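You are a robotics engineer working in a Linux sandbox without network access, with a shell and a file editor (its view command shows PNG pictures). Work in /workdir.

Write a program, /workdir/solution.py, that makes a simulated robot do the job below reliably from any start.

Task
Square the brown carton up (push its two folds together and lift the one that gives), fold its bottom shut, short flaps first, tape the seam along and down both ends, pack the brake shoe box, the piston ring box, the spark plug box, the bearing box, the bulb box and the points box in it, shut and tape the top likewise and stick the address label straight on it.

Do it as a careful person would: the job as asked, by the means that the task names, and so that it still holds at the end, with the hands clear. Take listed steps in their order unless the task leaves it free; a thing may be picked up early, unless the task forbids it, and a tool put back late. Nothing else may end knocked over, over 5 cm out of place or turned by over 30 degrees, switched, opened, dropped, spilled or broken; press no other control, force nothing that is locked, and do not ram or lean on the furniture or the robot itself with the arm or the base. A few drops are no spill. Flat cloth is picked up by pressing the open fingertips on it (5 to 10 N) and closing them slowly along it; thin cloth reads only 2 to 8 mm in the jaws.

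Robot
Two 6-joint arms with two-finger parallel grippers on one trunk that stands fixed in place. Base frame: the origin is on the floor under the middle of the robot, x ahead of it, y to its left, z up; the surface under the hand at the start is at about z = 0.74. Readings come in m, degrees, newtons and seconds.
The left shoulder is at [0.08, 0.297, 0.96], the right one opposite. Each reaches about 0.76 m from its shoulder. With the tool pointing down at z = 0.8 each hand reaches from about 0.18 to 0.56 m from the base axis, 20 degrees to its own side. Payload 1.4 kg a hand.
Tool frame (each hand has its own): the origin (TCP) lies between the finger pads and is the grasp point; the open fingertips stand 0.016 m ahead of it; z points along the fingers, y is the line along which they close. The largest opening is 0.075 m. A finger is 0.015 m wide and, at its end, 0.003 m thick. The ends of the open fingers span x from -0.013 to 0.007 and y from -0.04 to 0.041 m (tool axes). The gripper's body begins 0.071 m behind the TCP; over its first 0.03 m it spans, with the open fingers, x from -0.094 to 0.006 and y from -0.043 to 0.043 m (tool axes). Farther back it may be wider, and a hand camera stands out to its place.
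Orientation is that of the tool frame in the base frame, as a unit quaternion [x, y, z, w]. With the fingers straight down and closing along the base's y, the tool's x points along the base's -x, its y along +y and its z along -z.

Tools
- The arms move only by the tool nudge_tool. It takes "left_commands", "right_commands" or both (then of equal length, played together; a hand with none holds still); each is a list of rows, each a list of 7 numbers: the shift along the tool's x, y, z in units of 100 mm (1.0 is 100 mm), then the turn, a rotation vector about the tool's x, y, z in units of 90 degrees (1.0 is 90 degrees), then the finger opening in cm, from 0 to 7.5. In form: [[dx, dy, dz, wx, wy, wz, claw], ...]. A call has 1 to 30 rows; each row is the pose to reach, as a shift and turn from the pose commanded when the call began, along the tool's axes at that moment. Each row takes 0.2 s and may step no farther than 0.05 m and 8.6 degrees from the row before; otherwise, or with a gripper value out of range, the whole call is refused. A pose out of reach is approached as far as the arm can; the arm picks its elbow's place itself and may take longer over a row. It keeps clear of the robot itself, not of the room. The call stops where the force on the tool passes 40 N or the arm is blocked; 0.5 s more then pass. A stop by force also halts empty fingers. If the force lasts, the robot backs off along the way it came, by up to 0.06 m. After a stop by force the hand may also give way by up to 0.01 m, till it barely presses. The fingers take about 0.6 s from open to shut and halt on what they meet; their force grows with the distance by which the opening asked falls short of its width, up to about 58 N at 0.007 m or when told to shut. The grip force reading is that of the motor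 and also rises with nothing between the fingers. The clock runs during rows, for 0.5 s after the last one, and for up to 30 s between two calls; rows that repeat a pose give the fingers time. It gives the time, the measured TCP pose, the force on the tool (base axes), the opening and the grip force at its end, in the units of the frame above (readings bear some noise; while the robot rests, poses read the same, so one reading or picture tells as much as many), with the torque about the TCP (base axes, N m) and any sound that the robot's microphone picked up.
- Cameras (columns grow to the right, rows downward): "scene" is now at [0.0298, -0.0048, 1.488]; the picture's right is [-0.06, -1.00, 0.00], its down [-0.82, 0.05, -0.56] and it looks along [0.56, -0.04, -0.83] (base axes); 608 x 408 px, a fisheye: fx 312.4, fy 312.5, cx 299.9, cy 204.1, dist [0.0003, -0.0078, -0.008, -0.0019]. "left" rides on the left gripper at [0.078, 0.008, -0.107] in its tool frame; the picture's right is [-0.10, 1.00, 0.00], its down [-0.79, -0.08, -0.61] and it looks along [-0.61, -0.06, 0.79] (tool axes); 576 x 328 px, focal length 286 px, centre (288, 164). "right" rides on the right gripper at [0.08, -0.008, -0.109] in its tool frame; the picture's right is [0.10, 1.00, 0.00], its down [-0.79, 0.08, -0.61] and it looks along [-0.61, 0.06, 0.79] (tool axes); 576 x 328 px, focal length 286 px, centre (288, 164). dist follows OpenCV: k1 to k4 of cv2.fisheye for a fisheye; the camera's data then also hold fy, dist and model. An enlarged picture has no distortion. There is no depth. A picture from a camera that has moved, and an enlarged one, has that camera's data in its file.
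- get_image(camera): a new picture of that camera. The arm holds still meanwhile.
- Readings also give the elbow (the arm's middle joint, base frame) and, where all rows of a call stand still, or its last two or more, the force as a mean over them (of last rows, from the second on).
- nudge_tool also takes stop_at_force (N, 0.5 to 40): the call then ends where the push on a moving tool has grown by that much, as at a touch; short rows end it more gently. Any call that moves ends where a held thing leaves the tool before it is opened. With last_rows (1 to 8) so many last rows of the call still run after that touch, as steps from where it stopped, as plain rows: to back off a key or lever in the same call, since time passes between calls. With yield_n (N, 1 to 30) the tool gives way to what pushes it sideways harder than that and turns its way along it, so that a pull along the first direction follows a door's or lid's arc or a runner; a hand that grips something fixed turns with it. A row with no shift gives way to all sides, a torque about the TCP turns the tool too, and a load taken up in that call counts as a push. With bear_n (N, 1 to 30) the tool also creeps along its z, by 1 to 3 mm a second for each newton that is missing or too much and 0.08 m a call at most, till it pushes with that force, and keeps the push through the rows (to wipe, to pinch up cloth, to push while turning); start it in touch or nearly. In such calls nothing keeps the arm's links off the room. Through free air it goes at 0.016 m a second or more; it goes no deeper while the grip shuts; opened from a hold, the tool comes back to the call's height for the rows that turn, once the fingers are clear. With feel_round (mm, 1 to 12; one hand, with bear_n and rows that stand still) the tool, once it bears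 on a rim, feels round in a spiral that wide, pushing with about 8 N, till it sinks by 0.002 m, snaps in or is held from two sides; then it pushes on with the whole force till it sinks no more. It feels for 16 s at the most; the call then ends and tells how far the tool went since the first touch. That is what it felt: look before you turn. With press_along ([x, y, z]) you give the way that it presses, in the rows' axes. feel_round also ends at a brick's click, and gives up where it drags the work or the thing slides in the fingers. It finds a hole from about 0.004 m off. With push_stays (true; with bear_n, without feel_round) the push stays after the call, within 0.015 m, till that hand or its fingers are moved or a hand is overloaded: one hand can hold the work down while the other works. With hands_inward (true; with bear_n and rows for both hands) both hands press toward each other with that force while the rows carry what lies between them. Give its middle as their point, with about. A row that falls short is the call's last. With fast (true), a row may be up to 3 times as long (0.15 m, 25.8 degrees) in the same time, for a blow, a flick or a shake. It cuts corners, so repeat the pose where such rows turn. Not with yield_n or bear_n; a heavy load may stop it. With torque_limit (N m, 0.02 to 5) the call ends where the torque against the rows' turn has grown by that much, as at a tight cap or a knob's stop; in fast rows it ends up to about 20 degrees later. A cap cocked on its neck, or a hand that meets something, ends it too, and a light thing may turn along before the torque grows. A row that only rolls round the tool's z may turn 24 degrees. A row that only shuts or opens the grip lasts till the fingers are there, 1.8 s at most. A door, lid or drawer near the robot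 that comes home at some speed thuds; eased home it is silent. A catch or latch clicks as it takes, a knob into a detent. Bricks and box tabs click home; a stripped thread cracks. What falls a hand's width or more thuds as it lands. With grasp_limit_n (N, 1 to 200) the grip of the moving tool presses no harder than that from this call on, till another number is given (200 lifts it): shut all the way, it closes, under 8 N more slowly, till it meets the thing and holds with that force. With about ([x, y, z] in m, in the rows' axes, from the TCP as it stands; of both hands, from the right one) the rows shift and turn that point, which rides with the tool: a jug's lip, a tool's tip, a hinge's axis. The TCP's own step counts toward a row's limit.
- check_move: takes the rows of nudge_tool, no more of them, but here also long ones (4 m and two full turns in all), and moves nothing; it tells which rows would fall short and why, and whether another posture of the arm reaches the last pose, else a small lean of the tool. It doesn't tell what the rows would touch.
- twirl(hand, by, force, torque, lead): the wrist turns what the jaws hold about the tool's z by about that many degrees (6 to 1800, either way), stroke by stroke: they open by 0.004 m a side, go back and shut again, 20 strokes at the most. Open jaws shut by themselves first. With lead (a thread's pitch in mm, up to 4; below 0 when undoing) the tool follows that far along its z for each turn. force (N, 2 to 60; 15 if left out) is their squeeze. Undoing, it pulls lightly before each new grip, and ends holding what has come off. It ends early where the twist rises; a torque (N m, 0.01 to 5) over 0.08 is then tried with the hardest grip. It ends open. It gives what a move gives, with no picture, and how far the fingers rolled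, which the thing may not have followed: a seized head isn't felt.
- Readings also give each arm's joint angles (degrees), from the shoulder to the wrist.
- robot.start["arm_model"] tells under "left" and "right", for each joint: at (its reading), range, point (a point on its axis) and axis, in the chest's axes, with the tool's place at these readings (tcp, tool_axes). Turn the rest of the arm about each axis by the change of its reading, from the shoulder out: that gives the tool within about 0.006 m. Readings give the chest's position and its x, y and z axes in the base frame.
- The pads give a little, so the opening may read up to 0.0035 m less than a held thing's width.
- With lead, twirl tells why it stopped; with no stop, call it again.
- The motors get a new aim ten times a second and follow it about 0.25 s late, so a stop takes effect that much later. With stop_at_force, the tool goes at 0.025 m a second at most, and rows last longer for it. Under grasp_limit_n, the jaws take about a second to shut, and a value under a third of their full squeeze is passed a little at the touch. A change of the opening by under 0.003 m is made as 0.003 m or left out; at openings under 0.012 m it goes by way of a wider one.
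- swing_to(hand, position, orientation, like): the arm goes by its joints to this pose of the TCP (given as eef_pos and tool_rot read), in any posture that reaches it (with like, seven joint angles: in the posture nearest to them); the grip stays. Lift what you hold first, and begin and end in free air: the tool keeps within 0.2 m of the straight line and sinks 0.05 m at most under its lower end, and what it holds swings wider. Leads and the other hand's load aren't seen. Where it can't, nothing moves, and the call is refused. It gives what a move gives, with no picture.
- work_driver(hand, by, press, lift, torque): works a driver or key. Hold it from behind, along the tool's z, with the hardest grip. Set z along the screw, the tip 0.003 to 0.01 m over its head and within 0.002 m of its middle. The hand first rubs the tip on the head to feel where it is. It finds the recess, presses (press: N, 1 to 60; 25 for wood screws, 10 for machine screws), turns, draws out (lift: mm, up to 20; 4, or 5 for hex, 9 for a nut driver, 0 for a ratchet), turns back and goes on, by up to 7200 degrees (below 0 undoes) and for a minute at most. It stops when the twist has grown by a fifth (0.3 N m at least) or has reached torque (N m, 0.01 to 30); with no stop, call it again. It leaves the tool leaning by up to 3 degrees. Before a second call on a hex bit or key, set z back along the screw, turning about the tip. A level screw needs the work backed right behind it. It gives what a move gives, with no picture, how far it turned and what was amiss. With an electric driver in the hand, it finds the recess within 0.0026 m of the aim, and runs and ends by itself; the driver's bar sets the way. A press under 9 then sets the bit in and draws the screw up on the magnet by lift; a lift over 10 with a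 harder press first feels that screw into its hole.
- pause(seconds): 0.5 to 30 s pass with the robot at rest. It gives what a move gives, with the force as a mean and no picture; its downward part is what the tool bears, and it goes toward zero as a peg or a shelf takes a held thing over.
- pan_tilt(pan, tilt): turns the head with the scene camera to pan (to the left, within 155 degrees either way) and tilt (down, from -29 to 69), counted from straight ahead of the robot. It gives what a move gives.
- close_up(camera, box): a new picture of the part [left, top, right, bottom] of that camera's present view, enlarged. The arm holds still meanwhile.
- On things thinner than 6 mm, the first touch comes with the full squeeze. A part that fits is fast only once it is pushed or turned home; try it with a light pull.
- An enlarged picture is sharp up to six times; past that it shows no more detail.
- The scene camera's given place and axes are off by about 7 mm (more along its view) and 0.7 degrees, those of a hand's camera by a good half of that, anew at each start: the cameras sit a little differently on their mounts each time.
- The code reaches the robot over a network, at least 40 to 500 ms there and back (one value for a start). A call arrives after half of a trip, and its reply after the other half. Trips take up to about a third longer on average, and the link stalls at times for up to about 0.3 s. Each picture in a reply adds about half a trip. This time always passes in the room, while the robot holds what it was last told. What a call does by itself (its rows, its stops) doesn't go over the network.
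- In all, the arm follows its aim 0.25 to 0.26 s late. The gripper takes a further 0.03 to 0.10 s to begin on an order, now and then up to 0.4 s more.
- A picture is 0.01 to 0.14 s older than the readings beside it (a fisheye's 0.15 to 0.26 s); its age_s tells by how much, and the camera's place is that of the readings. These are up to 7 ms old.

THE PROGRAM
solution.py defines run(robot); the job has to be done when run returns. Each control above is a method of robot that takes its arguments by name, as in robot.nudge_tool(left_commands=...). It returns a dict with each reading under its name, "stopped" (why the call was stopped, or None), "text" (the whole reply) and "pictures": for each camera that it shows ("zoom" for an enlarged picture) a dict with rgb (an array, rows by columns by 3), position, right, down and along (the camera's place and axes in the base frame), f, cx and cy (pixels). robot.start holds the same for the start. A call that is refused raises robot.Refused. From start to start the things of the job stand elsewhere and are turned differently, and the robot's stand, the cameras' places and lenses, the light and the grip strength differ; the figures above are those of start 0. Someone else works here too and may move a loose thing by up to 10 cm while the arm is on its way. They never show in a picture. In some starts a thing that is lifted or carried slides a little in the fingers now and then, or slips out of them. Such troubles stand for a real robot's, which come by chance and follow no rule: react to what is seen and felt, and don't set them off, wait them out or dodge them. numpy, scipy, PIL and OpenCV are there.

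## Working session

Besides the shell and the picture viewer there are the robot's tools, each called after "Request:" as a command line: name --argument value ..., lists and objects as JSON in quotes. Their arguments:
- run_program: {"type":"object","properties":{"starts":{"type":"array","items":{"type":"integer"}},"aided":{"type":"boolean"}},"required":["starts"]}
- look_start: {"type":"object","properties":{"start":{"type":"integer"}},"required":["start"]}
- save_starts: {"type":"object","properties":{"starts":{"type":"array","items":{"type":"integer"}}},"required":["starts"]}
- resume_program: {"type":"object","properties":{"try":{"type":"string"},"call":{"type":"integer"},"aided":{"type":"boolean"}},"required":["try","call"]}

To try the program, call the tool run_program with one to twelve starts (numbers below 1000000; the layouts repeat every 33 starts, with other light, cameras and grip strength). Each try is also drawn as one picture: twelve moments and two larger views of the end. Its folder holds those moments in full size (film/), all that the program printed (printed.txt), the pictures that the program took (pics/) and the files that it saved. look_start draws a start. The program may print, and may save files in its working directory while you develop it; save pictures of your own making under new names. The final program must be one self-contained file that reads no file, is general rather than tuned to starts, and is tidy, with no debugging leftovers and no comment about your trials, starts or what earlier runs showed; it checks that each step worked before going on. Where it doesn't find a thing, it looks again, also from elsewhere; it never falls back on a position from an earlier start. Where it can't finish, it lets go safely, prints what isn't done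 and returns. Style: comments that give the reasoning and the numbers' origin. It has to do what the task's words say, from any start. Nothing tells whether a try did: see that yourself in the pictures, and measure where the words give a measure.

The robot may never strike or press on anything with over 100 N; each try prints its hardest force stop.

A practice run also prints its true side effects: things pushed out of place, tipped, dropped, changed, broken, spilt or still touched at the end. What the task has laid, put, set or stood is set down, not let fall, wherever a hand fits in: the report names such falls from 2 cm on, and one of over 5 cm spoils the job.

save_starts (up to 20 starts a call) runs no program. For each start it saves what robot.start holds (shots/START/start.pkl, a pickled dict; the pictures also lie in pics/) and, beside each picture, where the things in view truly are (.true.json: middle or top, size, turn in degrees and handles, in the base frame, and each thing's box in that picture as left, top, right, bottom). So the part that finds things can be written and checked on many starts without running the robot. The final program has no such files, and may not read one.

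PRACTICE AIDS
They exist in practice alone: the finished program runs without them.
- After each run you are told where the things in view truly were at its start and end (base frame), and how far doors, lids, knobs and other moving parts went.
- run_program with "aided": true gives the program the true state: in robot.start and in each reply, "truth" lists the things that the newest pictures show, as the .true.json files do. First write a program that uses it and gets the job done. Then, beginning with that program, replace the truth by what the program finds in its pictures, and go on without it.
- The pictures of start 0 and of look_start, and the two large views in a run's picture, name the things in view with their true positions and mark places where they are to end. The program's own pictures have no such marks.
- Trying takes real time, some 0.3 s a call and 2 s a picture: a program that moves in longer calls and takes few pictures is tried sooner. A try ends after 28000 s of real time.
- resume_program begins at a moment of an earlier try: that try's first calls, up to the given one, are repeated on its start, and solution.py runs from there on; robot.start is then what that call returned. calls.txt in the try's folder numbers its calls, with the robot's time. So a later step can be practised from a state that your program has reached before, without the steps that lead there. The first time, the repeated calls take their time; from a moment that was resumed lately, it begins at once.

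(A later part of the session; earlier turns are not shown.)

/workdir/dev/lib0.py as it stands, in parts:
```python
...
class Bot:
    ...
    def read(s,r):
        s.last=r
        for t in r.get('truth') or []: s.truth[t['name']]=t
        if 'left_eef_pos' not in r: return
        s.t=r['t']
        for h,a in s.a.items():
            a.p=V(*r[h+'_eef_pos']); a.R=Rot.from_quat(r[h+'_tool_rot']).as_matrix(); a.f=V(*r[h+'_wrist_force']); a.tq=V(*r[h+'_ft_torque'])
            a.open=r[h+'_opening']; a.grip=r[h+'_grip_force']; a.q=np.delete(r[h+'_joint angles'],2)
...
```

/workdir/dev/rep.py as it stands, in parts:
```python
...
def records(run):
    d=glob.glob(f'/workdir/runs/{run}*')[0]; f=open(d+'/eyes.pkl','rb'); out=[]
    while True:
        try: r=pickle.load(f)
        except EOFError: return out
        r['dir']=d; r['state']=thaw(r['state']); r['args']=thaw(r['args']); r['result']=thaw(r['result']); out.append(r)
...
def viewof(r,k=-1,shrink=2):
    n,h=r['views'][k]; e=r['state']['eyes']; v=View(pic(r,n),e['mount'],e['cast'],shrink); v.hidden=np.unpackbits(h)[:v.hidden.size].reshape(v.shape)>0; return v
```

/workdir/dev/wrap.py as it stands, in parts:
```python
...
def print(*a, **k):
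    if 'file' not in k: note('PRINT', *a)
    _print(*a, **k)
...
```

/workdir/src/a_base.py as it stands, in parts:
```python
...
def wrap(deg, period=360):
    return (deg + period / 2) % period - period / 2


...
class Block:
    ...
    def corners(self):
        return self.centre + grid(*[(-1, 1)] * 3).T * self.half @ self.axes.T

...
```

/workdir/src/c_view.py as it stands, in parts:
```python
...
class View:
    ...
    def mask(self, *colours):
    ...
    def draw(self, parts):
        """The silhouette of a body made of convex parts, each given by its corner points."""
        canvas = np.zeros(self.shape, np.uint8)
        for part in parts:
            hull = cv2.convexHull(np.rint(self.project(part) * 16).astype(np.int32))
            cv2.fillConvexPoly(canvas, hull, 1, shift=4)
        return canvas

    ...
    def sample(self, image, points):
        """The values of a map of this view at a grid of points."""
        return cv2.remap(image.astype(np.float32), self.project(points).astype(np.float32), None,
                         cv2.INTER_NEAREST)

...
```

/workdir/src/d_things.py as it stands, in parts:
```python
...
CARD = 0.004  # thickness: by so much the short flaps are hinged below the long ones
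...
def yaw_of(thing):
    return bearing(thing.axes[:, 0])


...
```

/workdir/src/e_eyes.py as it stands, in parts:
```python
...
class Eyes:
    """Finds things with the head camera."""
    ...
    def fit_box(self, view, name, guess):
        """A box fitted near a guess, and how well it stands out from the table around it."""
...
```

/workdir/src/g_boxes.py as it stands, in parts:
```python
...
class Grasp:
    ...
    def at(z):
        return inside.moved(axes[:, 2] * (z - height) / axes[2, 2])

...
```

```bash
cd /workdir; cat src/c_view.py src/e_eyes.py
```

```text
# --------------------------------------------------------------------------------------- pictures

# Colours are told apart by log(R/G) and log(G/B), which shade and exposure leave alone. These are
# the ranges (low, high) of the two, measured with the carton's colour balanced to CARD_COLOUR.
CARD_COLOUR = vec(0.2, 0.36)
COLOURS = {
    "card": ((0.12, 0.28), (0.28, 0.46)),
    "wood": ((0.1, 0.27), (0.1, 0.28)),
    "grey": ((-0.12, 0.1), (-0.11, 0.17)),
    "blue": ((-3, -0.03), (-3, -0.14)),
    "green": ((-3, -0.14), (0.04, 3)),
    "red": ((0.36, 4), (-0.3, 0.25)),
    "orange": ((0.28, 1.2), (0.27, 4)),
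    "yellow": ((-0.1, 0.28), (0.48, 4)),
}


class View:
    """An enlarged picture (a pinhole view), with the camera's mounting error taken out."""

    def __init__(self, picture, mount, cast, shrink=2):
        rgb = cv2.resize(picture["rgb"], None, fx=1 / shrink, fy=1 / shrink,
                         interpolation=cv2.INTER_AREA)
        logs = np.log(cv2.GaussianBlur(rgb.astype(np.float32), (0, 0), 0.7) + 4)
        self.chroma = logs[..., :2] - logs[..., 1:] - cast
        self.light = logs.mean(-1)
        self.glare = rgb[..., 0] > 243  # the red is cut off there, and with it log(R/G)
        self.shape = self.light.shape
        self.focal = picture["f"] / shrink
        self.middle = vec(picture["cx"], picture["cy"]) / shrink - 0.5
        self.hidden = np.zeros(self.shape, bool)
        self.picture = picture
        self.remount(mount)

    def remount(self, mount):
        """mount: the camera's shift (3 numbers) and turn (3 more) from where it is said to be."""
        given = np.column_stack([self.picture[axis] for axis in ("right", "down", "along")])
        self.position = self.picture["position"] + given @ mount[:3]
        self.axes = given @ turned(mount[3:])

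    def project(self, points):
        d = (points - self.position) @ self.axes
        return self.middle + self.focal * d[..., :2] / np.maximum(d[..., 2:], 0.05)

    def locate(self, pixels, height):
        """The points at that height which these pixels show."""
        flat = (pixels - self.middle) / self.focal
        rays = flat @ self.axes[:, :2].T + self.axes[:, 2]
        return self.position + rays * (height - self.position[2]) / rays[..., 2:]

    def scale(self, points):
        """Pixels per metre at these points."""
        return self.focal / np.maximum((points - self.position) @ self.axes[:, 2], 0.05)

    def brush(self, point, size):
        return np.ones((round(size * self.scale(point)) | 1,) * 2, np.uint8)

    def mask(self, *colours):
        found = np.zeros(self.shape, bool)
        for colour in colours:
            low, high = np.transpose(COLOURS[colour])
            found |= ((self.chroma > low) & (self.chroma < high)).all(-1)
            if colour == "card":
                found |= self.glare & (self.chroma[..., 1] > 0.2) & (self.chroma[..., 1] < high[1])
        return found

    def table_light(self):
        wood = self.light[self.mask("wood")]
        return np.median(wood if len(wood) else self.light)

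    def draw(self, parts):
        """The silhouette of a body made of convex parts, each given by its corner points."""
        canvas = np.zeros(self.shape, np.uint8)
        for part in parts:
            hull = cv2.convexHull(np.rint(self.project(part) * 16).astype(np.int32))
            cv2.fillConvexPoly(canvas, hull, 1, shift=4)
        return canvas

    def cover(self, spheres, margin):
        """The pixels that these spheres, grown by a margin, may hide."""
        canvas = np.zeros(self.shape, np.uint8)
        radii = (spheres[:, 3] + margin) * self.scale(spheres[:, :3])
        for pixel, radius in zip(self.project(spheres[:, :3]), radii):
            cv2.circle(canvas, np.rint(pixel).astype(int).tolist(), int(radius), 1, -1)
        return canvas > 0

    def sample(self, image, points):
        """The values of a map of this view at a grid of points."""
        return cv2.remap(image.astype(np.float32), self.project(points).astype(np.float32), None,
                         cv2.INTER_NEAREST)

    def patches(self, mask, least, most=np.inf):
        """The pixels of each patch of a mask whose area on the table is within these bounds."""
        _, labels = cv2.connectedComponents(mask.astype(np.uint8))
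        patches = [np.argwhere(labels == k)[:, ::-1]
                   for k in np.flatnonzero(np.bincount(labels.ravel()) > 30) if k]
        return [patch for patch in patches
                if least < len(patch) / self.scale(self.locate(patch.mean(0), TABLE))**2 < most]

    def fit(self, weights, parts, start, scales, prior=0.0, finest=0.04):
        """Parameters for which the silhouette of parts(parameters) gathers the most weight.

        A pattern search that tries each parameter alone and in pairs, so as not to stall on a
        ridge. With prior, straying from the start costs that share of the area per scale squared.
        """
        weights = weights.astype(np.float32)
        start, scales = np.asarray(start, float), np.asarray(scales, float)
        cost = np.asarray(prior) * self.draw(parts(start)).sum()

        def score(p):
            canvas = self.draw(parts(p))
            gathered = cv2.mean(weights, canvas)[0] * cv2.countNonZero(canvas)
            return gathered - (cost * ((p - start) / scales)**2).sum()

        single = np.eye(len(start))
        pairs = [a + sign * b for i, a in enumerate(single[:3]) for b in single[i + 1:]
                 for sign in (-1, 1)]
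        best, value, size = start, score(start), 1.0
        while size > finest:
            before = value
            for direction, sign in product([*single, *pairs], (-1, 1)):
                while (tried := score(trial := best + sign * size * direction * scales)) > value:
                    best, value = trial, tried
            size *= 1 if value > before + 0.002 * abs(before) else 0.5
        return best, value


# ------------------------------------------------------------------------------------------ sight

HEAD_TILT = 55  # from here the whole table is in view
STATION = 1.1  # this job has so much of the table, from the wall; beyond lie another job's parts
BRIGHT_COLOURS = ("blue", "green", "red", "orange", "yellow")
# The last 0.04 of the shut fingers in tool axes: a wedge, measured in enlarged pictures.
FINGERS = vec(*((x, side * y, z) for z, back, y in ((0, -0.0047, 0.0013), (-0.04, -0.0363, 0.0085))
                for x in (back, 0.007) for side in (-1, 1)))


def long_way(points):
    """The bearing, within 90 degrees of straight ahead, along which the points spread most."""
    return wrap(bearing(np.linalg.eigh(np.cov(points[:, :2].T))[1][:, 1]), 180)


class Eyes:
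    """Finds things with the head camera."""

    def __init__(self, rig):
        self.rig = rig
        self.mount, self.cast = np.zeros(6), np.zeros(2)
        self.pan = self.head = self.edge = self.wall = self.card = None

    def turn(self, pan):
        if pan != self.pan:
            self.rig.read(self.rig.robot.pan_tilt(pan=pan, tilt=HEAD_TILT))
            self.pan = pan
            self.head = self.rig.robot.get_image(camera="scene")["pictures"]["scene"]

    def seek(self, what, find, *args):
        """What find(*args) finds, if need be with the head turned to either side."""
        for pan in (0, 20, -20):
            self.turn(pan)
            if found := find(*args):
                self.turn(0)
                return found
        self.turn(0)
        raise Trouble(f"{what} is not to be seen")

    def view(self, point, size, shrink=2):
        """An enlarged picture of that size around a point, knowing what the arms hide in it."""
        head = self.head
        ray = point - head["position"]
        aside = vec(ray @ head["right"], ray @ head["down"])
        angle = np.arctan2(norm(aside), ray @ head["along"])  # a fisheye's radius grows with it
        radius = min(size / 2 * head["f"] / norm(ray), 200)
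        limits = head["rgb"].shape[1::-1]
        pixel = np.clip(vec(head["cx"], head["cy"]) + head["f"] * angle * unit(aside),
                        radius, vec(*limits) - radius)
        box = np.r_[pixel - radius, pixel + radius].astype(int).tolist()
        reply = self.rig.read(self.rig.robot.close_up(camera="scene", box=box))
        view = View(reply["pictures"]["zoom"], self.mount, self.cast, shrink)
        for arm in self.rig.arms:
            body = view.cover(arm.spheres(arm.joints, arm.opening), 0.025)
            view.hidden |= body & ~view.mask("card", "wood", *BRIGHT_COLOURS)
        return view

    def balance(self):
        """Take the camera's colour cast from the carton, the largest patch of its colour."""
        view = self.view(vec(0.45, 0, TABLE), 0.8)
        for _ in range(3):
            patches = view.patches(view.mask("card") & (view.light > view.table_light()), 0.002)
            if not patches:
                return False
            columns, rows = max(patches, key=len).T
            cast = np.median(view.chroma[rows, columns], 0) - CARD_COLOUR
            self.cast = self.cast + cast
            view.chroma -= cast
        return True

    def room(self):
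        """Find the table's near edge, its right end (a wall) and the standing instruction card."""
        view = self.view(vec(0.45, -0.15, TABLE), 1.0, shrink=1)
        xs, ys = np.arange(0.12, 0.9, 0.002), np.arange(-0.7, 0.4, 0.004)
        points = grid(xs, ys, [TABLE]).T.reshape(len(xs), len(ys), 3)
        light, wood, grey = (view.sample(image, points) for image in
                             (view.light, view.mask("wood"), view.mask("grey")))
        # The floor is wooden too, but the table's edge shows as a step in brightness all along.
        counted = (wood[4:] > 0) & (abs(ys) < 0.4)
        step = np.ma.median(np.ma.array(light[4:] - light[:-4], mask=~counted), 1).filled(0)
        step[(xs[4:] > 0.42) | (counted.sum(1) < 50)] = 0
        self.edge = edge = xs[np.flatnonzero(step > 0.6 * step.max()).max()]
        front = (xs > edge + 0.01) & (xs < edge + 0.09)
        self.wall = ys[np.flatnonzero(wood[front].mean(0) > 0.6).min()]
        # The card is the only grey thing on the table that is over 0.2 wide.
        grey[xs < edge + 0.3] = grey[xs > edge + 0.58] = grey[:, ys < self.wall + 0.2] = 0
        wide = cv2.morphologyEx(grey, cv2.MORPH_CLOSE, np.ones((5, 9)))
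        wide = cv2.morphologyEx(wide, cv2.MORPH_OPEN, np.ones((3, 51)), borderValue=0)
        rows, columns = np.nonzero(wide)
        if not len(rows):
            return False
        foot = columns[rows < rows.min() + 12]
        ends = ys[foot.min()], ys[foot.max()]
        self.card = lying((xs[rows.min()] + 0.1, np.mean(ends)), 0, vec(0.1, np.ptp(ends) / 2, 0.17))
        return True

    def fingertip(self, arm):
        """The shut fingertips against the table or the carton: a view and their pixel, or None."""
        view = self.view(arm.tip, 0.13, shrink=1)
        grey = np.clip((0.2 - view.chroma.sum(-1)) / 0.1, -1, 1)  # wood has 0.35, the fingers 0
        wedge = FINGERS @ arm.axes.T

        def tip(p):
            return arm.tip + view.axes[:, :2] @ p

        def around(p):
            return grey * view.cover(np.r_[tip(p), 0][None], 0.022)

        # Uncalibrated, camera and arm together may be 3 cm off, so a coarse search comes first.
        shift = max(grid(*[np.linspace(-0.03, 0.03, 13)] * 2).T,
                    key=lambda p: (around(p) * (view.draw([tip(p) + wedge]) - 0.5)).sum())
        for _ in range(2):
            weights = around(shift)
            shift, score = view.fit(weights, lambda p: [tip(p) + wedge], shift, (0.002, 0.002))
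        seen = weights.clip(0).sum()
        return (view, view.project(tip(shift))) if score > 0.9 * seen > 0 else None

    def carton(self, guesses, others=()):
        """The carton, as whichever of the guesses explains the picture best once fitted to it."""
        for size in (0.56, 0.9):
            view = self.view(guesses[0].blocks()[0].centre + 0.02 * Z, size)
            view.hidden |= (view.draw(others) > 0) | view.mask(*BRIGHT_COLOURS)  # tape, boxes
            if guesses[0].taped:  # it may bear the label
                view.hidden |= view.mask("grey") & (view.draw(guesses[0].parts()) > 0)
            card = view.mask("card") & ~view.hidden
            # What the card encloses is its dark inside, the boxes in it or the label.
            view.hidden |= (view.glare | binary_fill_holes(binary_closing(card, iterations=2))) & ~card
            weights = np.where(view.hidden, 0, 2.0 * card - 1)
            patches = view.patches(card, 0.0035)
            if not patches:
                continue

            def fitted(guess, rank):
                prior = np.r_[0, 0, 0, 2e-4, [3e-4] * 4][:len(guess.scales)]
                p, score = view.fit(weights, lambda p: guess.having(p).parts(), guess.numbers(),
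                                    guess.scales, prior)
                shape = view.draw(guess.having(p).parts())
                area = sum(len(patch) for patch in patches
                           if len(patch) > 0.2 * shape.sum()
                           or shape[patch[:, 1], patch[:, 0]].mean() > 0.3)
                quality = score / max(area, (weights * shape).clip(0).sum(), 1)
                return quality - 0.008 * rank, guess.having(p)  # a near tie goes to the likelier

            found = [fitted(guess, rank) for rank, guess in enumerate(guesses)]
            # If it has moved, or may have been turned over, start also from where the colour is.
            if max(f[0] for f in found) < 0.95 or type(guesses[0]) is not type(guesses[-1]):
                for (rank, guess), turn in product(enumerate(guesses), (0, -30, 30)):
                    pixels = np.argwhere(view.draw(guess.parts()))[:, ::-1].mean(0)
                    now, before = view.locate(vec(np.vstack(patches).mean(0), pixels), TABLE + 0.08)
                    found.append(fitted(replace(guess, centre=guess.centre + now - before,
                                                yaw=guess.yaw + turn), rank))
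            quality, best = max(found, key=lambda f: f[0])
            if quality > 0.9:
                return best
        return None

    def fit_box(self, view, name, guess):
        """A box fitted near a guess, and how well it stands out from the table around it."""
        colour = BOXES[name][0]
        foreign = view.mask("wood", "card", *(c for c in BRIGHT_COLOURS if c != colour))
        if colour == "orange":  # glare on its top gives it the carton's colour
            foreign &= ~(view.mask("card") & (view.light > view.table_light() + 0.1))
        foreign = cv2.morphologyEx(foreign.astype(np.uint8), cv2.MORPH_OPEN,
                                   view.brush(guess.centre, 0.004))  # print is not table
        weights = (1.0 - 2 * foreign) * ~view.hidden
        p, _ = view.fit(weights, lambda p: [lying(p, p[2], guess.half).corners()],
                        np.r_[guess.centre[:2], yaw_of(guess)], (0.006, 0.006, 10), prior=1e-4)
        box = lying(p, p[2], guess.half)
        inside = (view.draw([box.corners()]) > 0) & ~view.hidden
        around = (view.draw([replace(box, half=box.half + 0.006).corners()]) > 0) & ~inside
        around &= ~view.hidden
        if not inside.any() or not around.any() or view.mask(colour)[inside].mean() < 0.12:
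            return 0, box
        return weights[inside].mean() - weights[around].clip(0).mean(), box

    def box_in(self, view, name):
        """The best of the patches that have a box's colour, fitted."""
        colour, size = BOXES[name]
        found = [(0, None)]
        for patch in view.patches(view.mask(colour) & ~view.hidden, 0.0003, most=0.012):
            points = view.locate(patch, TABLE + 0.7 * size[2])
            middle = points.mean(0)
            if (-0.01 < middle[0] - self.edge < 0.55 and middle[1] < self.wall + STATION
                    and self.card.gap(np.r_[middle, 0]) > 0):
                found += [self.fit_box(view, name, lying(middle, long_way(points) + turn, size / 2))
                          for turn in (0, 45, 90)]
        return max(found, key=lambda f: f[0])

    def beside(self, others, point, size):
        """A view in which the carton and the white parts of other things count as hidden."""
        view = self.view(point, size)
        for thing in (self.card, *others):
            colour = "card" if isinstance(thing, (Tube, Carton)) else "grey"
            view.hidden |= view.mask(colour) & (cv2.dilate(view.draw(thing.parts()), None) > 0)
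        return view

    def box(self, name, guess, others):
        """A box on the table near where it was, or None."""
        quality, box = self.fit_box(self.beside(others, guess.centre, 0.22), name, guess)
        if quality < 0.75:
            quality, box = self.box_in(self.beside(others, guess.centre, 0.42), name)
            if quality > 0.6:
                quality, box = self.fit_box(self.beside(others, box.centre, 0.22), name, box)
        return box if quality > 0.6 else None

    def boxes(self, names, others):
        """Those of the named boxes that lie anywhere on the table."""
        views = [self.beside(others, vec(0.5, y, TABLE), 0.6) for y in (0.38, 0.05)]
        found = {}
        for name in names:
            quality, box = max((self.box_in(view, name) for view in views), key=lambda f: f[0])
            if quality > 0.55 and (box := self.box(name, box, others)):
                found[name] = box
        return found

    def gun(self, near):
        """The gun lying on the table. Its roll is the widest patch of red and orange."""
        view = self.view(near, 0.56)
        colour = view.mask("red", "orange")
        depth = cv2.distanceTransform(cv2.dilate(colour.astype(np.uint8), np.ones((3, 3))),
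                                      cv2.DIST_L2, 3)
        roll = view.locate(vec(*np.unravel_index(depth.argmax(), depth.shape)[::-1]), Gun.HEIGHT)
        weights = np.where(view.hidden, 0, 2.0 * colour - 1)

        def posed(p):
            return Gun(vec(p[0], p[1], Gun.HEIGHT) - rot(Z, p[2]) @ Gun.ROLL, rot(Z, p[2]))

        yaw = max(range(-180, 180, 5),
                  key=lambda a: (weights * view.draw(posed((*roll[:2], a)).parts())).sum())
        p, score = view.fit(weights, lambda p: posed(p).parts(), (*roll[:2], yaw), (0.005, 0.005, 3))
        area = view.draw(posed(p).parts())
        return posed(p) if score > max(0.8 * area[~view.hidden].sum(), 0.25 * area.sum()) else None

    def held_gun(self, arm, held):
        """The gun in the hand, in tool axes: it may have slid or swivelled between the pads.
        What counts is the roller, so only the tape that runs to it is fitted."""
        def posed(p):
            axes = held.axes @ rot(Y, p[1])
            return Gun(held.at(Gun.GRIP + p[0] * X) - axes @ Gun.GRIP, axes)

        def band(p):
            return [arm.tip + posed(p).band() @ arm.axes.T]

        view, p = self.view(arm.contact(), 0.24), np.zeros(2)
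        for radius in (0.07, 0.045):
            near = view.cover(np.r_[arm.tip + arm.axes @ posed(p).at(Gun.ROLLER), 0][None], radius)
            p, score = view.fit((2.0 * view.mask("orange") - 1) * near, band, p, (0.005, 2), 2e-3)
        return posed(p) if score > 0.6 * view.draw(band(p))[near].sum() else None

    def clutter(self, known):
        """Blocks round whatever else lies on the left part of the table."""
        view = self.view(vec(0.45, 0.45, TABLE), 0.8)
        own = cv2.dilate(view.draw([part for thing in known for part in thing.parts()]),
                         view.brush(vec(0.45, 0.45, TABLE), 0.025))
        xs, ys = np.arange(self.edge + 0.02, self.edge + 0.45, 0.004), np.arange(0.3, 0.75, 0.004)
        points = grid(xs, ys, [TABLE]).T.reshape(len(xs), len(ys), 3)
        other = view.sample(~(view.mask("wood") | view.hidden | (own > 0)), points).astype(np.uint8)
        other = cv2.dilate(cv2.erode(other, np.ones((2, 2))), np.ones((5, 5)))
        count, labels = cv2.connectedComponents(other)
        ends = [(points[labels == k].min(0), points[labels == k].max(0)) for k in range(1, count)
                if (labels == k).sum() > 60]
        return [lying((low + high) / 2, 0, (high - low) / 2 + 0.025 * Z) for low, high in ends]

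    def label(self, near, height, size=0.3):
        """The label lying level at a height: a patch of its size, brighter than the carton."""
        view = self.view(vec(near[0], near[1], height), size)
        found = [(0, None)]
        for level in (0.5, 0.7, 0.9):  # log brightness above the table; the paper has 0.9 to 1.2
            white = view.mask("grey") & (view.light > view.table_light() + level)
            white = cv2.morphologyEx(white.astype(np.uint8), cv2.MORPH_CLOSE,
                                     view.brush(near, 0.008)) > 0  # wider than the print
            for patch in view.patches(white, 0.004, most=0.014):
                points = view.locate(patch, height)

                def posed(p):
                    return Block(vec(p[0], p[1], height), rot(Z, p[2]), LABEL_HALF)

                p, score = view.fit(2.0 * white - 1, lambda p: [posed(p).corners()],
                                    (*points.mean(0)[:2], long_way(points)), (0.003, 0.003, 3))
                found.append((score / max(len(patch), view.draw([posed(p).corners()]).sum()),
                              posed(p)))
        quality, label = max(found, key=lambda f: f[0])
        return label if quality > 0.75 else None
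```

```bash
cd /workdir/dev; grep -n "=====\|PRINT\|heard" ../runs/099_start38/log.txt | cut -c1-160 | tail -14; ls ../runs/099_start38 | grep carton | tail -12 | tr '\n' ' '; cat ov.py; cat v1.py; cat rep.py; cat wrap.py
```

```text
295:316  623.4    !  heard: rip
298:318  625.9    !  heard: rip
305:324  633.9    !  heard: snap
317:338  667.8 ===== 7 laying the carton down real 738
344:367  743.9 ===== 8 standing it upright real 802
359:382  773.5 ===== 9 packing the boxes real 827
488:519 1050.2 ===== 10 folding the short top flaps real 1061
503:536 1096.1 PRINT a short flap has not stayed down; trying again
505:539 1100.9 ===== 10 folding the short top flaps real 1108
515:550 1129.0 PRINT a short flap has not stayed down; trying again
517:553 1133.6 ===== 10 folding the short top flaps real 1137
526:563 1160.7 PRINT a short flap has not stayed down; trying again
528:566 1165.3 ===== 10 folding the short top flaps real 1166
538:577 1193.6 PRINT Stopped: a short flap has not stayed down. Not done: folding the short top flaps, folding the long top flaps, taping the top, sticking on t
o527_carton.jpg o530_carton.jpg o536_carton.jpg o540_carton.jpg o543_carton.jpg o550_carton.jpg o554_carton.jpg o557_carton.jpg o563_carton.jpg o567_carton.jpg o571_carton.jpg o577_carton.jpg """ov.py run n1 n2..: overlays side by side"""
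import cv2,numpy as np,glob,sys
d=glob.glob('/workdir/runs/%s*'%sys.argv[1])[0]; ims=[]
for n in sys.argv[2:]:
    f=glob.glob(d+'/o%03d_*'%int(n)) if n.isdigit() else glob.glob(d+'/'+n)
    im=cv2.imread(f[0]); ims.append(cv2.resize(im,(int(440*im.shape[1]/im.shape[0]),440)))
rows=[np.hstack(ims[i:i+3]) for i in range(0,len(ims),3)]; W=max(r.shape[1] for r in rows)
cv2.imwrite('/workdir/v/m.png',np.vstack([np.pad(r,((0,0),(0,W-r.shape[1]),(0,0))) for r in rows]))
exec(open('rep.py').read())
class RE(Eyes):
    def __init__(s,r): s.r=r; s.k=0; vars(s).update(r['state']['eyes'])
    def view(s,*a,**k):
        v=viewof(s.r,min(s.k,len(s.r['views'])-1),k.get('shrink',2)); s.k+=1; s.v=v; return v
for run in sys.argv[1:]:
  for r in records(run):
    if r['name']!='carton' or r['views'][0][0]<1e5: continue
    t=time.time(); e=RE(r); c=e.carton(*r['args']); T=r['truth']
    print(r['n'],e.k,c and c.numbers(), r['result'] and r['result'].numbers(),'%.1fs'%(time.time()-t))
"""replay of recorded vision calls"""
exec(open('/workdir/dev/base.py').read())
def thaw(o):
    if isinstance(o, tuple) and o[0] == '@': return globals()[o[1]](**thaw(o[2]))
    if isinstance(o, dict): return {k: thaw(v) for k, v in o.items()}
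    if isinstance(o, list): return [thaw(v) for v in o]
    return o
def records(run):
    d=glob.glob(f'/workdir/runs/{run}*')[0]; f=open(d+'/eyes.pkl','rb'); out=[]
    while True:
        try: r=pickle.load(f)
        except EOFError: return out
        r['dir']=d; r['state']=thaw(r['state']); r['args']=thaw(r['args']); r['result']=thaw(r['result']); out.append(r)
@lru_cache
def sums(d): return {int(cv2.imread(f).sum()):f for f in glob.glob(d+'/pics/*zoom*.png')}
def pic(r,n): return loadpic(sums(r['dir'])[n] if n>1e5 else sorted(glob.glob(r['dir']+'/pics/*zoom*.png'))[-1])
def viewof(r,k=-1,shrink=2):
    n,h=r['views'][k]; e=r['state']['eyes']; v=View(pic(r,n),e['mount'],e['cast'],shrink); v.hidden=np.unpackbits(h)[:v.hidden.size].reshape(v.shape)>0; return v


# ================================================================ development wrapper
import pickle, base64, zlib, time, traceback
np.set_printoptions(precision=3, suppress=True, linewidth=220)
class D: trace = False; n = 0; t = 0; truth = {}; fresh = {}; log = open('log.txt', 'w', buffering=1); views = []; rec = open('eyes.pkl', 'wb'); bench = None; last = None
def note(*a): print('%3d %6.1f' % (D.n, D.t), *a, file=D.log)
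def freeze(o):
    if isinstance(o, Arm) and freeze.deep: return ('@arm', o.name)
    if type(o).__name__ in ('Goal', 'Load', 'Block', 'Tube', 'Carton', 'Gun'): return ('@', type(o).__name__, freeze(vars(o)))
    if isinstance(o, dict): return {k: freeze(v) for k, v in o.items()}
    if isinstance(o, (list, tuple)): return [freeze(v) for v in o]
    return o
freeze.deep = True
def thaw(o):
    if isinstance(o, tuple) and o[0] == '@': return globals()[o[1]](**thaw(o[2]))
    if isinstance(o, dict): return {k: thaw(v) for k, v in o.items()}
    if isinstance(o, list): return [thaw(v) for v in o]
    return o
def parts_of(b): return {'bench': b, 'eyes': b.eyes, 'left': b.left, 'right': b.right}
def snapshot(b): return {k: freeze({n: v for n, v in vars(o).items() if n not in ('rig', 'eyes', 'left', 'right', 'arms', 'head')}) for k, o in parts_of(b).items()}
class Proxy:
    def __init__(s, r): s.r = r; s.start = r.start; s.Refused = r.Refused
    def __getattr__(s, name):
        def call(**k):
            rep = getattr(s.r, name)(**k)
            if name == 'check_move': return rep
            D.n += 1; D.t = rep.get('t', D.t); D.last = rep
            D.fresh = {t['name']: t for t in rep.get('truth') or []}; D.truth.update(D.fresh)
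            x = [l for l in rep['text'].split('\n') if l.startswith(('heard', 'stopped')) or 'reach' in l]
            if rep['stopped'] or x: note('   !', rep['stopped'] or '', *[l[:150] for l in x])
            return rep
        return call
def true_carton():
    T = D.truth; t = T.get('brown carton')
    if not t: return ''
    o = 'T%s y%d t%d' % (np.array(t['centre']), wrap(t['yaw'] + 90 - 45, 180) + 45, t['tilt'])
    if t['tilt'] > 80:
        y = t['yaw'] + 90; c = vec(*t['centre']) + heading(y) * SHORT; o = 'T%s y%d t%d' % (c, wrap(y - 45, 180) + 45, t['tilt'])
    return o + ' ' + ' '.join(''.join(w[0] for w in n.split()[2:]) + '=%.0f' % v['now'] for n, v in sorted(T.items()) if n.startswith('brown carton') and 'now' in v and abs(v['now']) > 3 and (n.endswith('flap') or 'right' in n))
def true_roller(rig):
    T = D.truth; g = D.fresh.get('red tape gun')
    if not (g and rig.right.load and rig.right.load.name == GUN): return ''
    if 'brown carton' not in T: return ''
    a = vec(*T['brown carton']['centre']); u = heading(T['brown carton']['yaw'])
    if 'brown carton back wall' in D.fresh and 'brown carton' in D.fresh: D.across = vec(*T['brown carton back wall']['centre']) - a
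    b = a + getattr(D, 'across', 0)
    if u[0] > 0: u = -u
    mid = (a + b) / 2 + Z * WALL / 2; c = vec(*g['centre']); v = vec(*g['handles'][0]) - c
    lean = np.degrees(np.arctan2(v @ u, v[2]) - np.arctan2(0.016, 0.094))
    along = (c - mid) @ u + 0.05 * cos(lean) - 0.1415 * sin(lean); up = (c - mid)[2] - 0.05 * sin(lean) - 0.1415 * cos(lean)
    if not hasattr(D, 'mid0') or D.mid0 is None: D.mid0 = mid
    return 'ROLLER %.0f,%.0f/%.0f m%.0f' % (along * 1e3, up * 1e3, lean, (mid - D.mid0) @ u * 1e3)
def overlay(v, parts, name):
    im = cv2.resize(v.picture['rgb'], v.shape[::-1], interpolation=cv2.INTER_AREA)[..., ::-1].copy()
    im[v.hidden] = im[v.hidden] // 2 + np.uint8([60, 0, 0])
    for p in parts: cv2.drawContours(im, cv2.findContours(v.draw([p]), 0, 1)[0], -1, (0, 255, 0))
    cv2.imwrite('o%03d_%s.jpg' % (D.n, name), im)
def watch(cls, name, after):
    f = getattr(cls, name)
    def g(s, *a, **k):
        D.views = []; r = f(s, *a, **k)
        try:
            after(s, r, *a)
            pickle.dump(dict(n=D.n, name=name, args=freeze(a), result=freeze(r) if name != 'fingertip' else None, views=[v[:2] for v in D.views], state=snapshot(D.bench), truth=dict(D.truth)), D.rec); D.rec.flush()
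        except Exception: note(traceback.format_exc())
        return r
    setattr(cls, name, g)
_view = Eyes.view
def view(s, *a, **k):
    v = _view(s, *a, **k); D.views.append((int(v.picture['rgb'].sum()), np.packbits(v.hidden), v)); return v
Eyes.view = view
def a_carton(s, r, g, *a):
    note('carton', r and '%s %s' % (type(r).__name__, r.numbers().round(3)), true_carton()); overlay(D.views[-1][2], (r or g[0]).parts(), 'carton')
def err(r, n, turn=0, period=180):
    t = D.truth.get(n)
    if not r or not t: return r and (r.centre, round(yaw_of(r)))
    c = r.origin if isinstance(r, Gun) else r.centre
    return '%s y%.0f err %s %.0f%s' % (c, yaw_of(r), ((c - t['centre']) * 1e3).round(), wrap(yaw_of(r) - t['yaw'] - turn, period), ' tilt %d' % t['tilt'] if t['tilt'] else '')
def a_box(s, r, n, g, c): note(n, err(r, n, 0, 90)); (r or overlay(D.views[-1][2], g.parts(), 'box'))
def a_gun(s, r, *a): note('gun', err(r, 'red tape gun', 0, 360)); overlay(D.views[-1][2], r.parts() if r else [], 'gun')
def a_label(s, r, *a): note('label', err(r, 'address label', 90)); overlay(D.views[-1][2], r.parts() if r else [], 'label')
def world(arm, g): return Gun(arm.tip + arm.axes @ g.origin, arm.axes @ g.axes)
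def a_held(s, r, arm, h):
    t = D.fresh.get('red tape gun'); w = world(arm, r or h)
    c = D.bench.carton; e = ''
    if t:
        o = vec(*t['centre']); v = (vec(*t['handles'][0]) - o) @ c.axes; lean = np.degrees(np.arctan2(v[1], v[2]) - np.arctan2(0.016, 0.094))
        true = o + c.axes @ vec(-v[0] * 1.5, 0.05 * cos(lean) - 0.1415 * sin(lean), -0.05 * sin(lean) - 0.1415 * cos(lean))
        e = '%s %.0f %.0f' % (((w.at(Gun.ROLLER) - true) @ c.axes * 1e3).round(), lean, np.degrees(v[0] / 0.095))
    note('held gun', bool(r), ((w.at(Gun.ROLLER) - world(arm, h).at(Gun.ROLLER)) @ c.axes * 1e3).round(), e)
    overlay(D.views[-1][2], [w.band()], 'held')
watch(Eyes, 'carton', a_carton); watch(Eyes, 'box', a_box); watch(Eyes, 'gun', a_gun); watch(Eyes, 'label', a_label); watch(Eyes, 'held_gun', a_held)
watch(Eyes, 'fingertip', lambda s, r, arm: note('tip', arm.name, arm.tip, r and ((r[1] - r[0].project(arm.tip)) / r[0].scale(arm.tip) * 1e3).round(1)))
_move = Rig.move
def move(s, paths, *a, **k):
    first = next(iter(paths.values()))
    if D.trace and isinstance(first, list):
        for i in range(len(first)): move(s, {arm: p[i] for arm, p in paths.items()}, *a, **{**k, 'hold': k.get('hold', 0) * (i == len(first) - 1)})
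        return
    try: _move(s, paths, *a, **k)
    finally:
        note('    ', *['%s %s e%s r%.0f%s o%.1f' % (arm.name[0], arm.contact(), ((arm.contact() - arm.contact(arm.aim)) * 1e3).round().astype(int), norm(turn_between(arm.axes, arm.aim.axes)), ' F%.0f' % norm(arm.aim.push) if arm.aim.push.any() else '', arm.opening * 1e3) for arm in paths], '| ' + true_carton() if 'brown carton' in D.fresh else '')
        if D.trace:
            f = D.last; s.read(s.robot.get_image(camera='scene')); note('          ', true_roller(s), true_carton(), 'f', *[f.get(a.name + '_wrist_force') for a in paths], *['%s=%s' % (n[13:15], v['centre']) for n, v in sorted(D.fresh.items()) if n.endswith(('left wall', 'right wall'))])
Rig.move = move
_print = print
def print(*a, **k):
    if 'file' not in k: note('PRINT', *a)
    _print(*a, **k)
def traced(name):
    f = globals()[name]
    def g(*a, **k):
        D.mid0 = None; note('>', name, *[x for x in a[1:] if isinstance(x, (str, bool))]); D.trace, was = name in TRACE, D.trace
        try: return f(*a, **k)
        finally: D.trace = was
    globals()[name] = g
for _n in 'calibrate shift_box carry_box turn_box take_box pack_box drag_flat fold_short_flaps lift_fold lay_label slide_stroke start_fold tumble tip_up break_long_flaps press_long_flaps take_gun move_gun lay_tape take_label'.split(): traced(_n)
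if TRIES:
    _att=Bench.attempt
    Bench.attempt=lambda s,a,*x,**k:_att(s,a,*x,tries=TRIES)
def staged(k, what, step):
    def g(b):
        if k < FIRST: return
        pickle.dump((D.n, snapshot(b)), open('ck%02d.pkl' % k, 'ab'))
        if k >= LAST: raise SystemExit
        note('=====', k, what, 'real %.0f' % (time.time() - T0))
        if k == 1: note('mount', b.eyes.mount * [1e3, 1e3, 1e3, 1, 1, 1], [(a.offsets, a.shift * 1e3) for a in b.arms], b.eyes.edge, b.eyes.wall, b.spot, [(f.centre[:2], f.half[:2]) for f in b.fixtures[1:]])
        return globals().get(step.__name__, step)(b)
    return what, g
T0 = time.time(); STEPS = tuple(staged(k, *s) for k, s in enumerate(STEPS))
_init = Bench.__init__
def init(s, robot):
    _init(s, robot); D.bench = s
    if STATES:
        global FIRST, LAST
        FIRST, LAST, STATE = STATES[min(STATES, key=lambda t: abs(t - robot.start['t']))]; D.t = robot.start['t']
        D.n, st = pickle.loads(zlib.decompress(base64.b64decode(STATE)))
        for k, o in parts_of(s).items(): vars(o).update(thaw(st[k]))
        s.eyes.pan = None; s.eyes.turn(0)
Bench.__init__ = init
_run = run
def run(robot):
    try: _run(Proxy(robot))
    except SystemExit: pass
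    finally:
        with suppress(Exception):
            for n, t in sorted(D.truth.items()): note('TRUE', n, *[t.get(k) for k in ('centre', 'yaw', 'tilt', 'now') if k in t])
        note('END real %.0f' % (time.time() - T0)); _print('calls', D.n, 't', D.t, 'real %.0f' % (time.time() - T0))
```

```bash
cd /workdir/dev; ./l 099_start38 519 577 | grep carton | head; ls ../runs/099_start43 | grep box | head -3;  ls ../runs/099_start47 | grep "carton\|label" | tail -30 | tr '\n' ' '; python ov.py 099_start38 527 536 577
```

```text
520 1050.2 carton Carton [0.39 0.079 -1.25 2.062 -5. -3.75 0. 0.] T[0.546 0.078 0.792] y-1 t90
523 1057.6 carton Carton [0.391 0.079 -1.25 2.062 -5. -3.75 0. 0.] T[0.546 0.078 0.792] y-1 t90
527 1068.8 carton Carton [0.412 0.031 10.25 2.25 -5. -3.75 0. -1.25] T[0.564 0.062 0.792] y10 t90
530 1074.6 carton Carton [0.412 0.032 10.25 2.062 -5. -2.5 0. -1.25] T[0.564 0.062 0.792] y10 t90
536 1096.1 carton Carton [0.412 0.033 10.25 2.25 -5. 3.75 2.5 11.25] T[0.564 0.062 0.792] y10 t90 ltf=91 rtf=89
540 1100.9 carton Carton [0.412 0.033 10. 2.812 -5. 3.75 2.5 11.25] T[0.564 0.062 0.792] y10 t90 ltf=91 rtf=89
543 1106.5 carton Carton [0.412 0.033 10.25 2.25 -5. 3.75 1.25 11.25] T[0.564 0.062 0.792] y10 t90 ltf=91 rtf=89
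550 1129.0 carton Carton [0.412 0.033 10. 2.812 -5. 3.75 1.25 11.25] T[0.564 0.062 0.792] y10 t90 ltf=93 rtf=90
554 1133.6 carton Carton [0.411 0.033 10. 2.438 -5. 3.75 3.75 11.25] T[0.564 0.062 0.792] y10 t90 ltf=93 rtf=90
557 1139.3 carton Carton [0.412 0.033 10.25 2.062 -5. 3.75 2.5 11.25] T[0.564 0.062 0.792] y10 t90 ltf=93 rtf=90
o1002_box.jpg
o1006_box.jpg
o1011_box.jpg
o792_carton.jpg o799_carton.jpg o810_carton.jpg o817_carton.jpg o821_carton.jpg o825_carton.jpg o828_carton.jpg o832_carton.jpg o836_carton.jpg o843_carton.jpg o844_carton.jpg o847_carton.jpg o851_carton.jpg o857_carton.jpg o861_carton.jpg o865_carton.jpg o875_carton.jpg o879_carton.jpg o884_carton.jpg o885_carton.jpg o888_carton.jpg o893_carton.jpg o903_carton.jpg o909_carton.jpg o986_carton.jpg o987_carton.jpg o988_label.jpg o989_carton.jpg o992_carton.jpg o996_carton.jpg 
```

View /workdir/v/m.png

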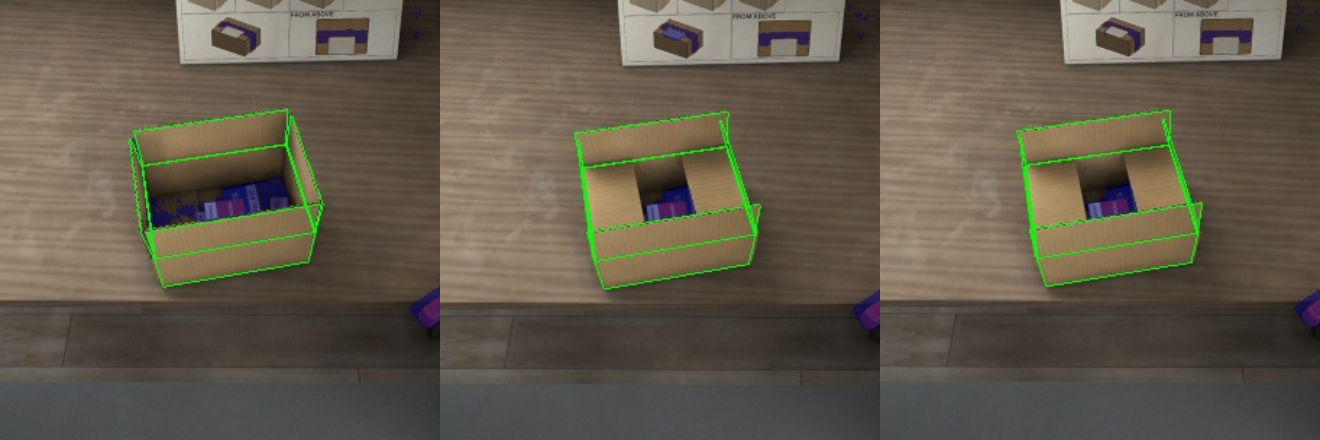

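```bash
cd /workdir/dev; cat > s_.py <<'E'
exec(open('rep.py').read())
for run in ['099_start35','099_start38','099_start43','099_start47','084_start56','082_start1','100','101']:
  out=[]
  try: R=records(run)
  except Exception as e: print(run,e); continue
  for r in R:
    c=r['result']
    if r['name']!='carton' or not isinstance(c,Carton) or abs(wrap(c.yaw-10,180))>12 or c.taped or c.flaps[::2].max()>20: continue
    try: v=viewof(r,0)
    except Exception: continue
    T=r['truth']; w='bottom' if c.inverted else 'top'
    tr=[T.get(f'brown carton {s} {w} flap',{}).get('now',-1) for s in ('left','right')]
    def light(al): 
        P=np.array([[c.at(x,al+y,-CARD) for x in np.linspace(0,0.06,8)] for y in np.linspace(-0.015,0.015,8)])
        return np.median(v.sample(v.light,P)), v.sample(v.mask('card'),P).mean()
    g=light(0)[0]
    out.append('%s%d:%.1f,%.1f(%.1f)'%(w[0],min(tr),light(0.07)[0]-g,light(-0.07)[0]-g,min(light(0.07)[1],light(-0.07)[1])))
  print(run,*out)
E
python s_.py
```

```text
099_start35 b0:-0.0,-0.2(0.8) b0:-0.1,-0.2(0.8) b0:-0.1,-0.2(0.8) b95:0.8,0.7(1.0) b95:0.8,0.6(1.0) b95:0.7,0.5(1.0) t0:-0.1,-0.2(0.8) t0:-0.1,-0.2(0.8) t0:-0.1,-0.2(0.8) t0:-0.1,-0.2(0.8) t0:-0.0,-0.2(0.6) t0:-0.1,-0.2(0.8) t0:-0.1,-0.2(0.7) t0:-0.1,-0.2(0.8) t0:-0.1,-0.2(0.7) t0:-0.0,-0.2(0.6) t0:-0.1,-0.2(0.8) t0:-0.1,-0.2(0.8) t0:-0.1,-0.2(0.8) t0:-0.5,-0.5(0.5) t0:-0.0,-0.1(0.8) t0:-0.5,-0.6(0.7) t0:-0.0,-0.1(0.8) t0:-0.0,-0.1(0.8) t0:-0.6,-0.6(0.5) t0:-0.0,-0.1(0.8) t0:-0.1,-0.2(0.8) t0:0.1,-0.3(0.8) t0:0.1,-0.2(0.7)
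099_start38 b0:-0.1,-0.2(0.5) b0:-0.0,-0.1(0.5) b0:-0.0,-0.1(0.4) b99:0.9,0.7(1.0) b99:0.8,0.7(1.0) b99:0.8,0.7(1.0) t0:-0.2,-0.1(0.9) t0:-0.1,-0.1(0.8) t0:1.3,-0.1(0.3) t0:-0.1,-0.1(0.8) t0:-0.2,-0.2(0.9) t0:-0.1,-0.1(0.9) t0:0.3,-0.2(0.1) t0:-0.1,-0.1(0.9) t0:-0.1,-0.1(0.9) t0:-0.7,-0.7(0.8) t0:-0.1,-0.2(0.9) t0:-0.4,-0.7(0.4) t0:-0.1,-0.2(0.9) t0:-0.3,-0.7(0.2) t0:-0.1,-0.2(0.9) t0:-0.1,-0.3(0.9) t0:0.0,-0.3(0.7) t0:0.0,-0.4(0.6) t88:1.2,1.0(1.0) t88:1.2,1.0(1.0) t88:1.2,1.0(1.0) t90:1.2,1.0(1.0) t90:1.2,1.0(1.0) t90:1.2,1.0(1.0) t90:1.2,1.0(1.0) t90:1.2,1.0(1.0) t90:1.2,1.0(1.0) t90:1.2,1.0(1.0)
099_start43 b0:-0.1,-0.3(0.5) b0:-0.1,-0.4(0.5) b0:-0.1,-0.3(0.4) b97:0.8,0.6(1.0) b97:0.8,0.6(1.0) b97:0.6,0.6(1.0) t0:-0.1,-0.3(0.6) t0:-0.1,-0.3(0.6) t0:-0.1,-0.3(0.5) t0:-0.1,-0.4(0.7) t0:0.1,-0.4(0.4) t0:0.0,-0.3(0.7) t0:-0.0,-0.4(0.6) t0:0.0,-0.3(0.6) t0:-0.0,-0.3(0.7) t0:-0.0,-0.3(0.6) t0:-0.0,-0.4(0.6) t0:-0.0,-0.3(0.7) t0:0.0,-0.3(0.6) t0:0.0,-0.3(0.6) t0:-0.0,-0.3(0.6) t0:0.0,-0.3(0.7) t0:0.0,-0.3(0.7) t0:-0.0,-0.3(0.6) t0:0.0,-0.3(0.6) t0:0.0,-0.3(0.7) t0:0.0,-0.3(0.6) t0:-0.0,-0.3(0.6) t0:-0.0,-0.3(0.7) t0:0.0,-0.3(0.6) t0:0.0,-0.3(0.7) t0:0.0,-0.3(0.6)
099_start47 b0:-0.1,-0.3(0.4) b0:-0.1,-0.3(0.4) b0:-0.1,-0.3(0.4) b0:-0.1,-0.3(0.3) b0:-0.1,-0.3(0.4) b0:-0.1,-0.2(0.5) b0:-0.0,-0.3(0.5) b0:-0.1,-0.3(0.6) b0:-0.0,-0.3(0.6) b0:-0.1,-0.3(0.5) b0:-0.1,-0.2(0.5) b0:-0.1,-0.3(0.4) b0:-0.1,-0.2(0.5) b0:-0.1,-0.3(0.5) b0:-0.1,-0.3(0.3) b0:-0.1,-0.3(0.5) b0:-0.0,-0.2(0.5) b0:-0.1,-0.2(0.5) b0:-0.1,-0.3(0.3) b0:-0.1,-0.2(0.4) b0:-0.1,-0.3(0.4) b0:-0.0,-0.3(0.5) b0:-0.0,-0.3(0.5) b0:-0.1,-0.3(0.4) b0:-0.0,-0.2(0.4) b88:0.9,0.8(1.0) b88:0.9,0.8(1.0) b88:0.8,0.9(1.0) t0:-0.1,-0.3(0.3) t0:-0.1,-0.3(0.3) t0:0.9,-0.2(0.3) t0:-0.1,-0.3(0.4) t0:-0.4,-0.6(0.4) t0:-0.1,-0.3(0.4) t0:-0.7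,-0.7(0.3) t0:-0.0,-0.4(0.6) t0:-0.0,-0.4(0.5) t0:0.2,-0.4(0.3) t0:-0.0,-0.3(0.6) t0:-0.3,-0.8(0.5) t0:-0.0,-0.3(0.6) t0:-0.3,-0.9(0.4) t0:-0.1,-0.3(0.6) t0:-0.1,-0.4(0.5) t0:0.1,-0.3(0.4) t0:0.1,-0.3(0.5) t0:0.1,-0.3(0.4) t0:0.1,-0.4(0.4) t88:1.2,1.0(1.0) t88:1.2,1.0(1.0) t88:1.2,1.1(1.0)
084_start56
082_start1
100 b0:-0.0,-0.2(0.7) b0:-0.0,-0.2(0.5) b99:0.7,0.5(1.0)
101 b0:-0.1,-0.3(0.4) b0:-0.1,-0.3(0.2) b97:0.7,0.5(1.0)
```

```bash
cd /workdir/dev; ./l 099_start43 | grep "spark\|=====" | head -24; ./l 099_start37 65 175| grep "spark\|=====" | head -14; ls ../runs/099_start37 | grep box | tr '\n' ' '
```

```text
 0 0.0 ===== 0 looking over the table real 0
 12 5.4 spark plug box [0.686 0.275 0.753] y-90 err [-9. -1. 0.] 0
 60 98.9 spark plug box [0.694 0.271 0.753] y-91 err [-1. -5. 0.] -1
 65 98.9 ===== 1 making room real 122
139 247.1 ===== 2 squaring the carton real 259
209 412.2 ===== 3 standing it on its top real 420
233 459.1 ===== 4 folding the short bottom flaps real 470
248 493.4 ===== 5 folding the long bottom flaps real 502
293 597.2 ===== 6 taping the bottom real 593
417 839.9 ===== 7 laying the carton down real 860
452 920.0 ===== 8 standing it upright real 927
471 954.6 ===== 9 packing the boxes real 956
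533 1083.4 spark plug box [0.694 0.271 0.753] y-91 err [-1. -5. 0.] -1
533 1083.4 > shift_box spark plug box
534 1083.4 spark plug box [0.694 0.271 0.753] y-91 err [-1. -5. 0.] -1
534 1083.4 > carry_box spark plug box
534 1083.4 > carry_box spark plug box
534 1083.4 > turn_box spark plug box
536 1089.4 spark plug box [0.695 0.271 0.753] y-91 err [-0. -5. 0.] -1
543 1105.7 spark plug box [0.71 0.295 0.753] y-74 err [-1. -6. 0.] -1
545 1105.7 spark plug box [0.71 0.295 0.753] y-74 err [-1. -6. 0.] -1
545 1105.7 > shift_box spark plug box
546 1105.7 spark plug box [0.71 0.295 0.753] y-74 err [-1. -6. 0.] -1
546 1105.7 > carry_box spark plug box
 65 88.5 ===== 1 making room real 113
 65 88.5 > shift_box spark plug box
 66 88.5 spark plug box [0.576 0.337 0.753] y85 err [-2. 3. 0.] 2
 66 88.5 > carry_box spark plug box
 66 88.5 > take_box spark plug box
 68 100.3 spark plug box [0.576 0.337 0.753] y86 err [-2. 3. 0.] 3
 87 127.2 spark plug box None
 92 127.2 spark plug box None
 96 131.4 spark plug box None
101 131.4 spark plug box None
106 135.6 spark plug box None
111 135.6 spark plug box None
113 139.8 PRINT the spark plug box is not to be seen; trying again
116 143.4 > shift_box spark plug box
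o087_box.jpg o092_box.jpg o096_box.jpg o101_box.jpg o106_box.jpg o111_box.jpg o119_box.jpg o124_box.jpg o128_box.jpg o132_box.jpg o137_box.jpg o142_box.jpg o149_box.jpg 
```

```bash
cd /workdir/dev; cat > s_.py <<'E'
exec(open('rep.py').read())
ims=[]
for run,n in (('099_start37',87),('099_start43',None)):
  for r in records(run):
    if r['name']=='box' and r['result'] is None and r['args'][0].startswith('spark') and (n is None or r['n']==n):
        v=viewof(r,0); e=Eyes.__new__(Eyes); vars(e).update(r['state']['eyes'])
        q,b=e.fit_box(v,'spark plug box',r['args'][1]); print(run,r['n'],q,b.centre,yaw_of(b),r['truth']['spark plug box']['centre'],r['truth']['spark plug box']['yaw'])
        if n is None and r['n']<600: continue
        im=cv2.resize(v.picture['rgb'],v.shape[::-1],interpolation=cv2.INTER_AREA)[...,::-1].copy(); m=im*0
        m[v.mask('yellow')]=(0,255,255); m[v.mask('card')]=(0,100,200); m[v.mask('wood')]=(60,60,100); m[v.mask('grey')]=(200,200,200); m[v.mask('orange')]=(0,0,255); m[v.mask('green')]=(0,255,0); m[v.hidden]=(100,0,0)
        cv2.drawContours(m,cv2.findContours(v.draw([b.corners()]),0,1)[0],-1,(255,0,255))
        ims+=[im,m]; break
cv2.imwrite('/workdir/v/m.png',np.hstack([cv2.resize(i,(340,340)) for i in ims]))
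E
python s_.py
```

```text
099_start37 87 0.5497481770522968 [0.514 0.484 0.753] 13.749999999999998 [0.522, 0.479, 0.753] 12.0
099_start43 568 0.45559646688409183 [0.42  0.369 0.753] 13.749999999999998 [0.417, 0.371, 0.753] 14.0
099_start43 573 0.4526285369689712 [0.419 0.37  0.753] 13.850802708047382 [0.417, 0.371, 0.753] 14.0
099_start43 577 0.4188295700358716 [0.419 0.368 0.753] 13.75 [0.417, 0.371, 0.753] 14.0
099_start43 581 0.4121488122511305 [0.418 0.368 0.753] 13.691336742273336 [0.417, 0.371, 0.753] 14.0
099_start43 586 0.49234253840821524 [0.421 0.371 0.753] 13.749999999999998 [0.417, 0.371, 0.753] 14.0
099_start43 591 0.4890090363087098 [0.422 0.371 0.753] 13.88243322959795 [0.417, 0.371, 0.753] 14.0
099_start43 600 0.45500369500750315 [0.42  0.369 0.753] 13.749999999999998 [0.417, 0.371, 0.753] 14.0
```

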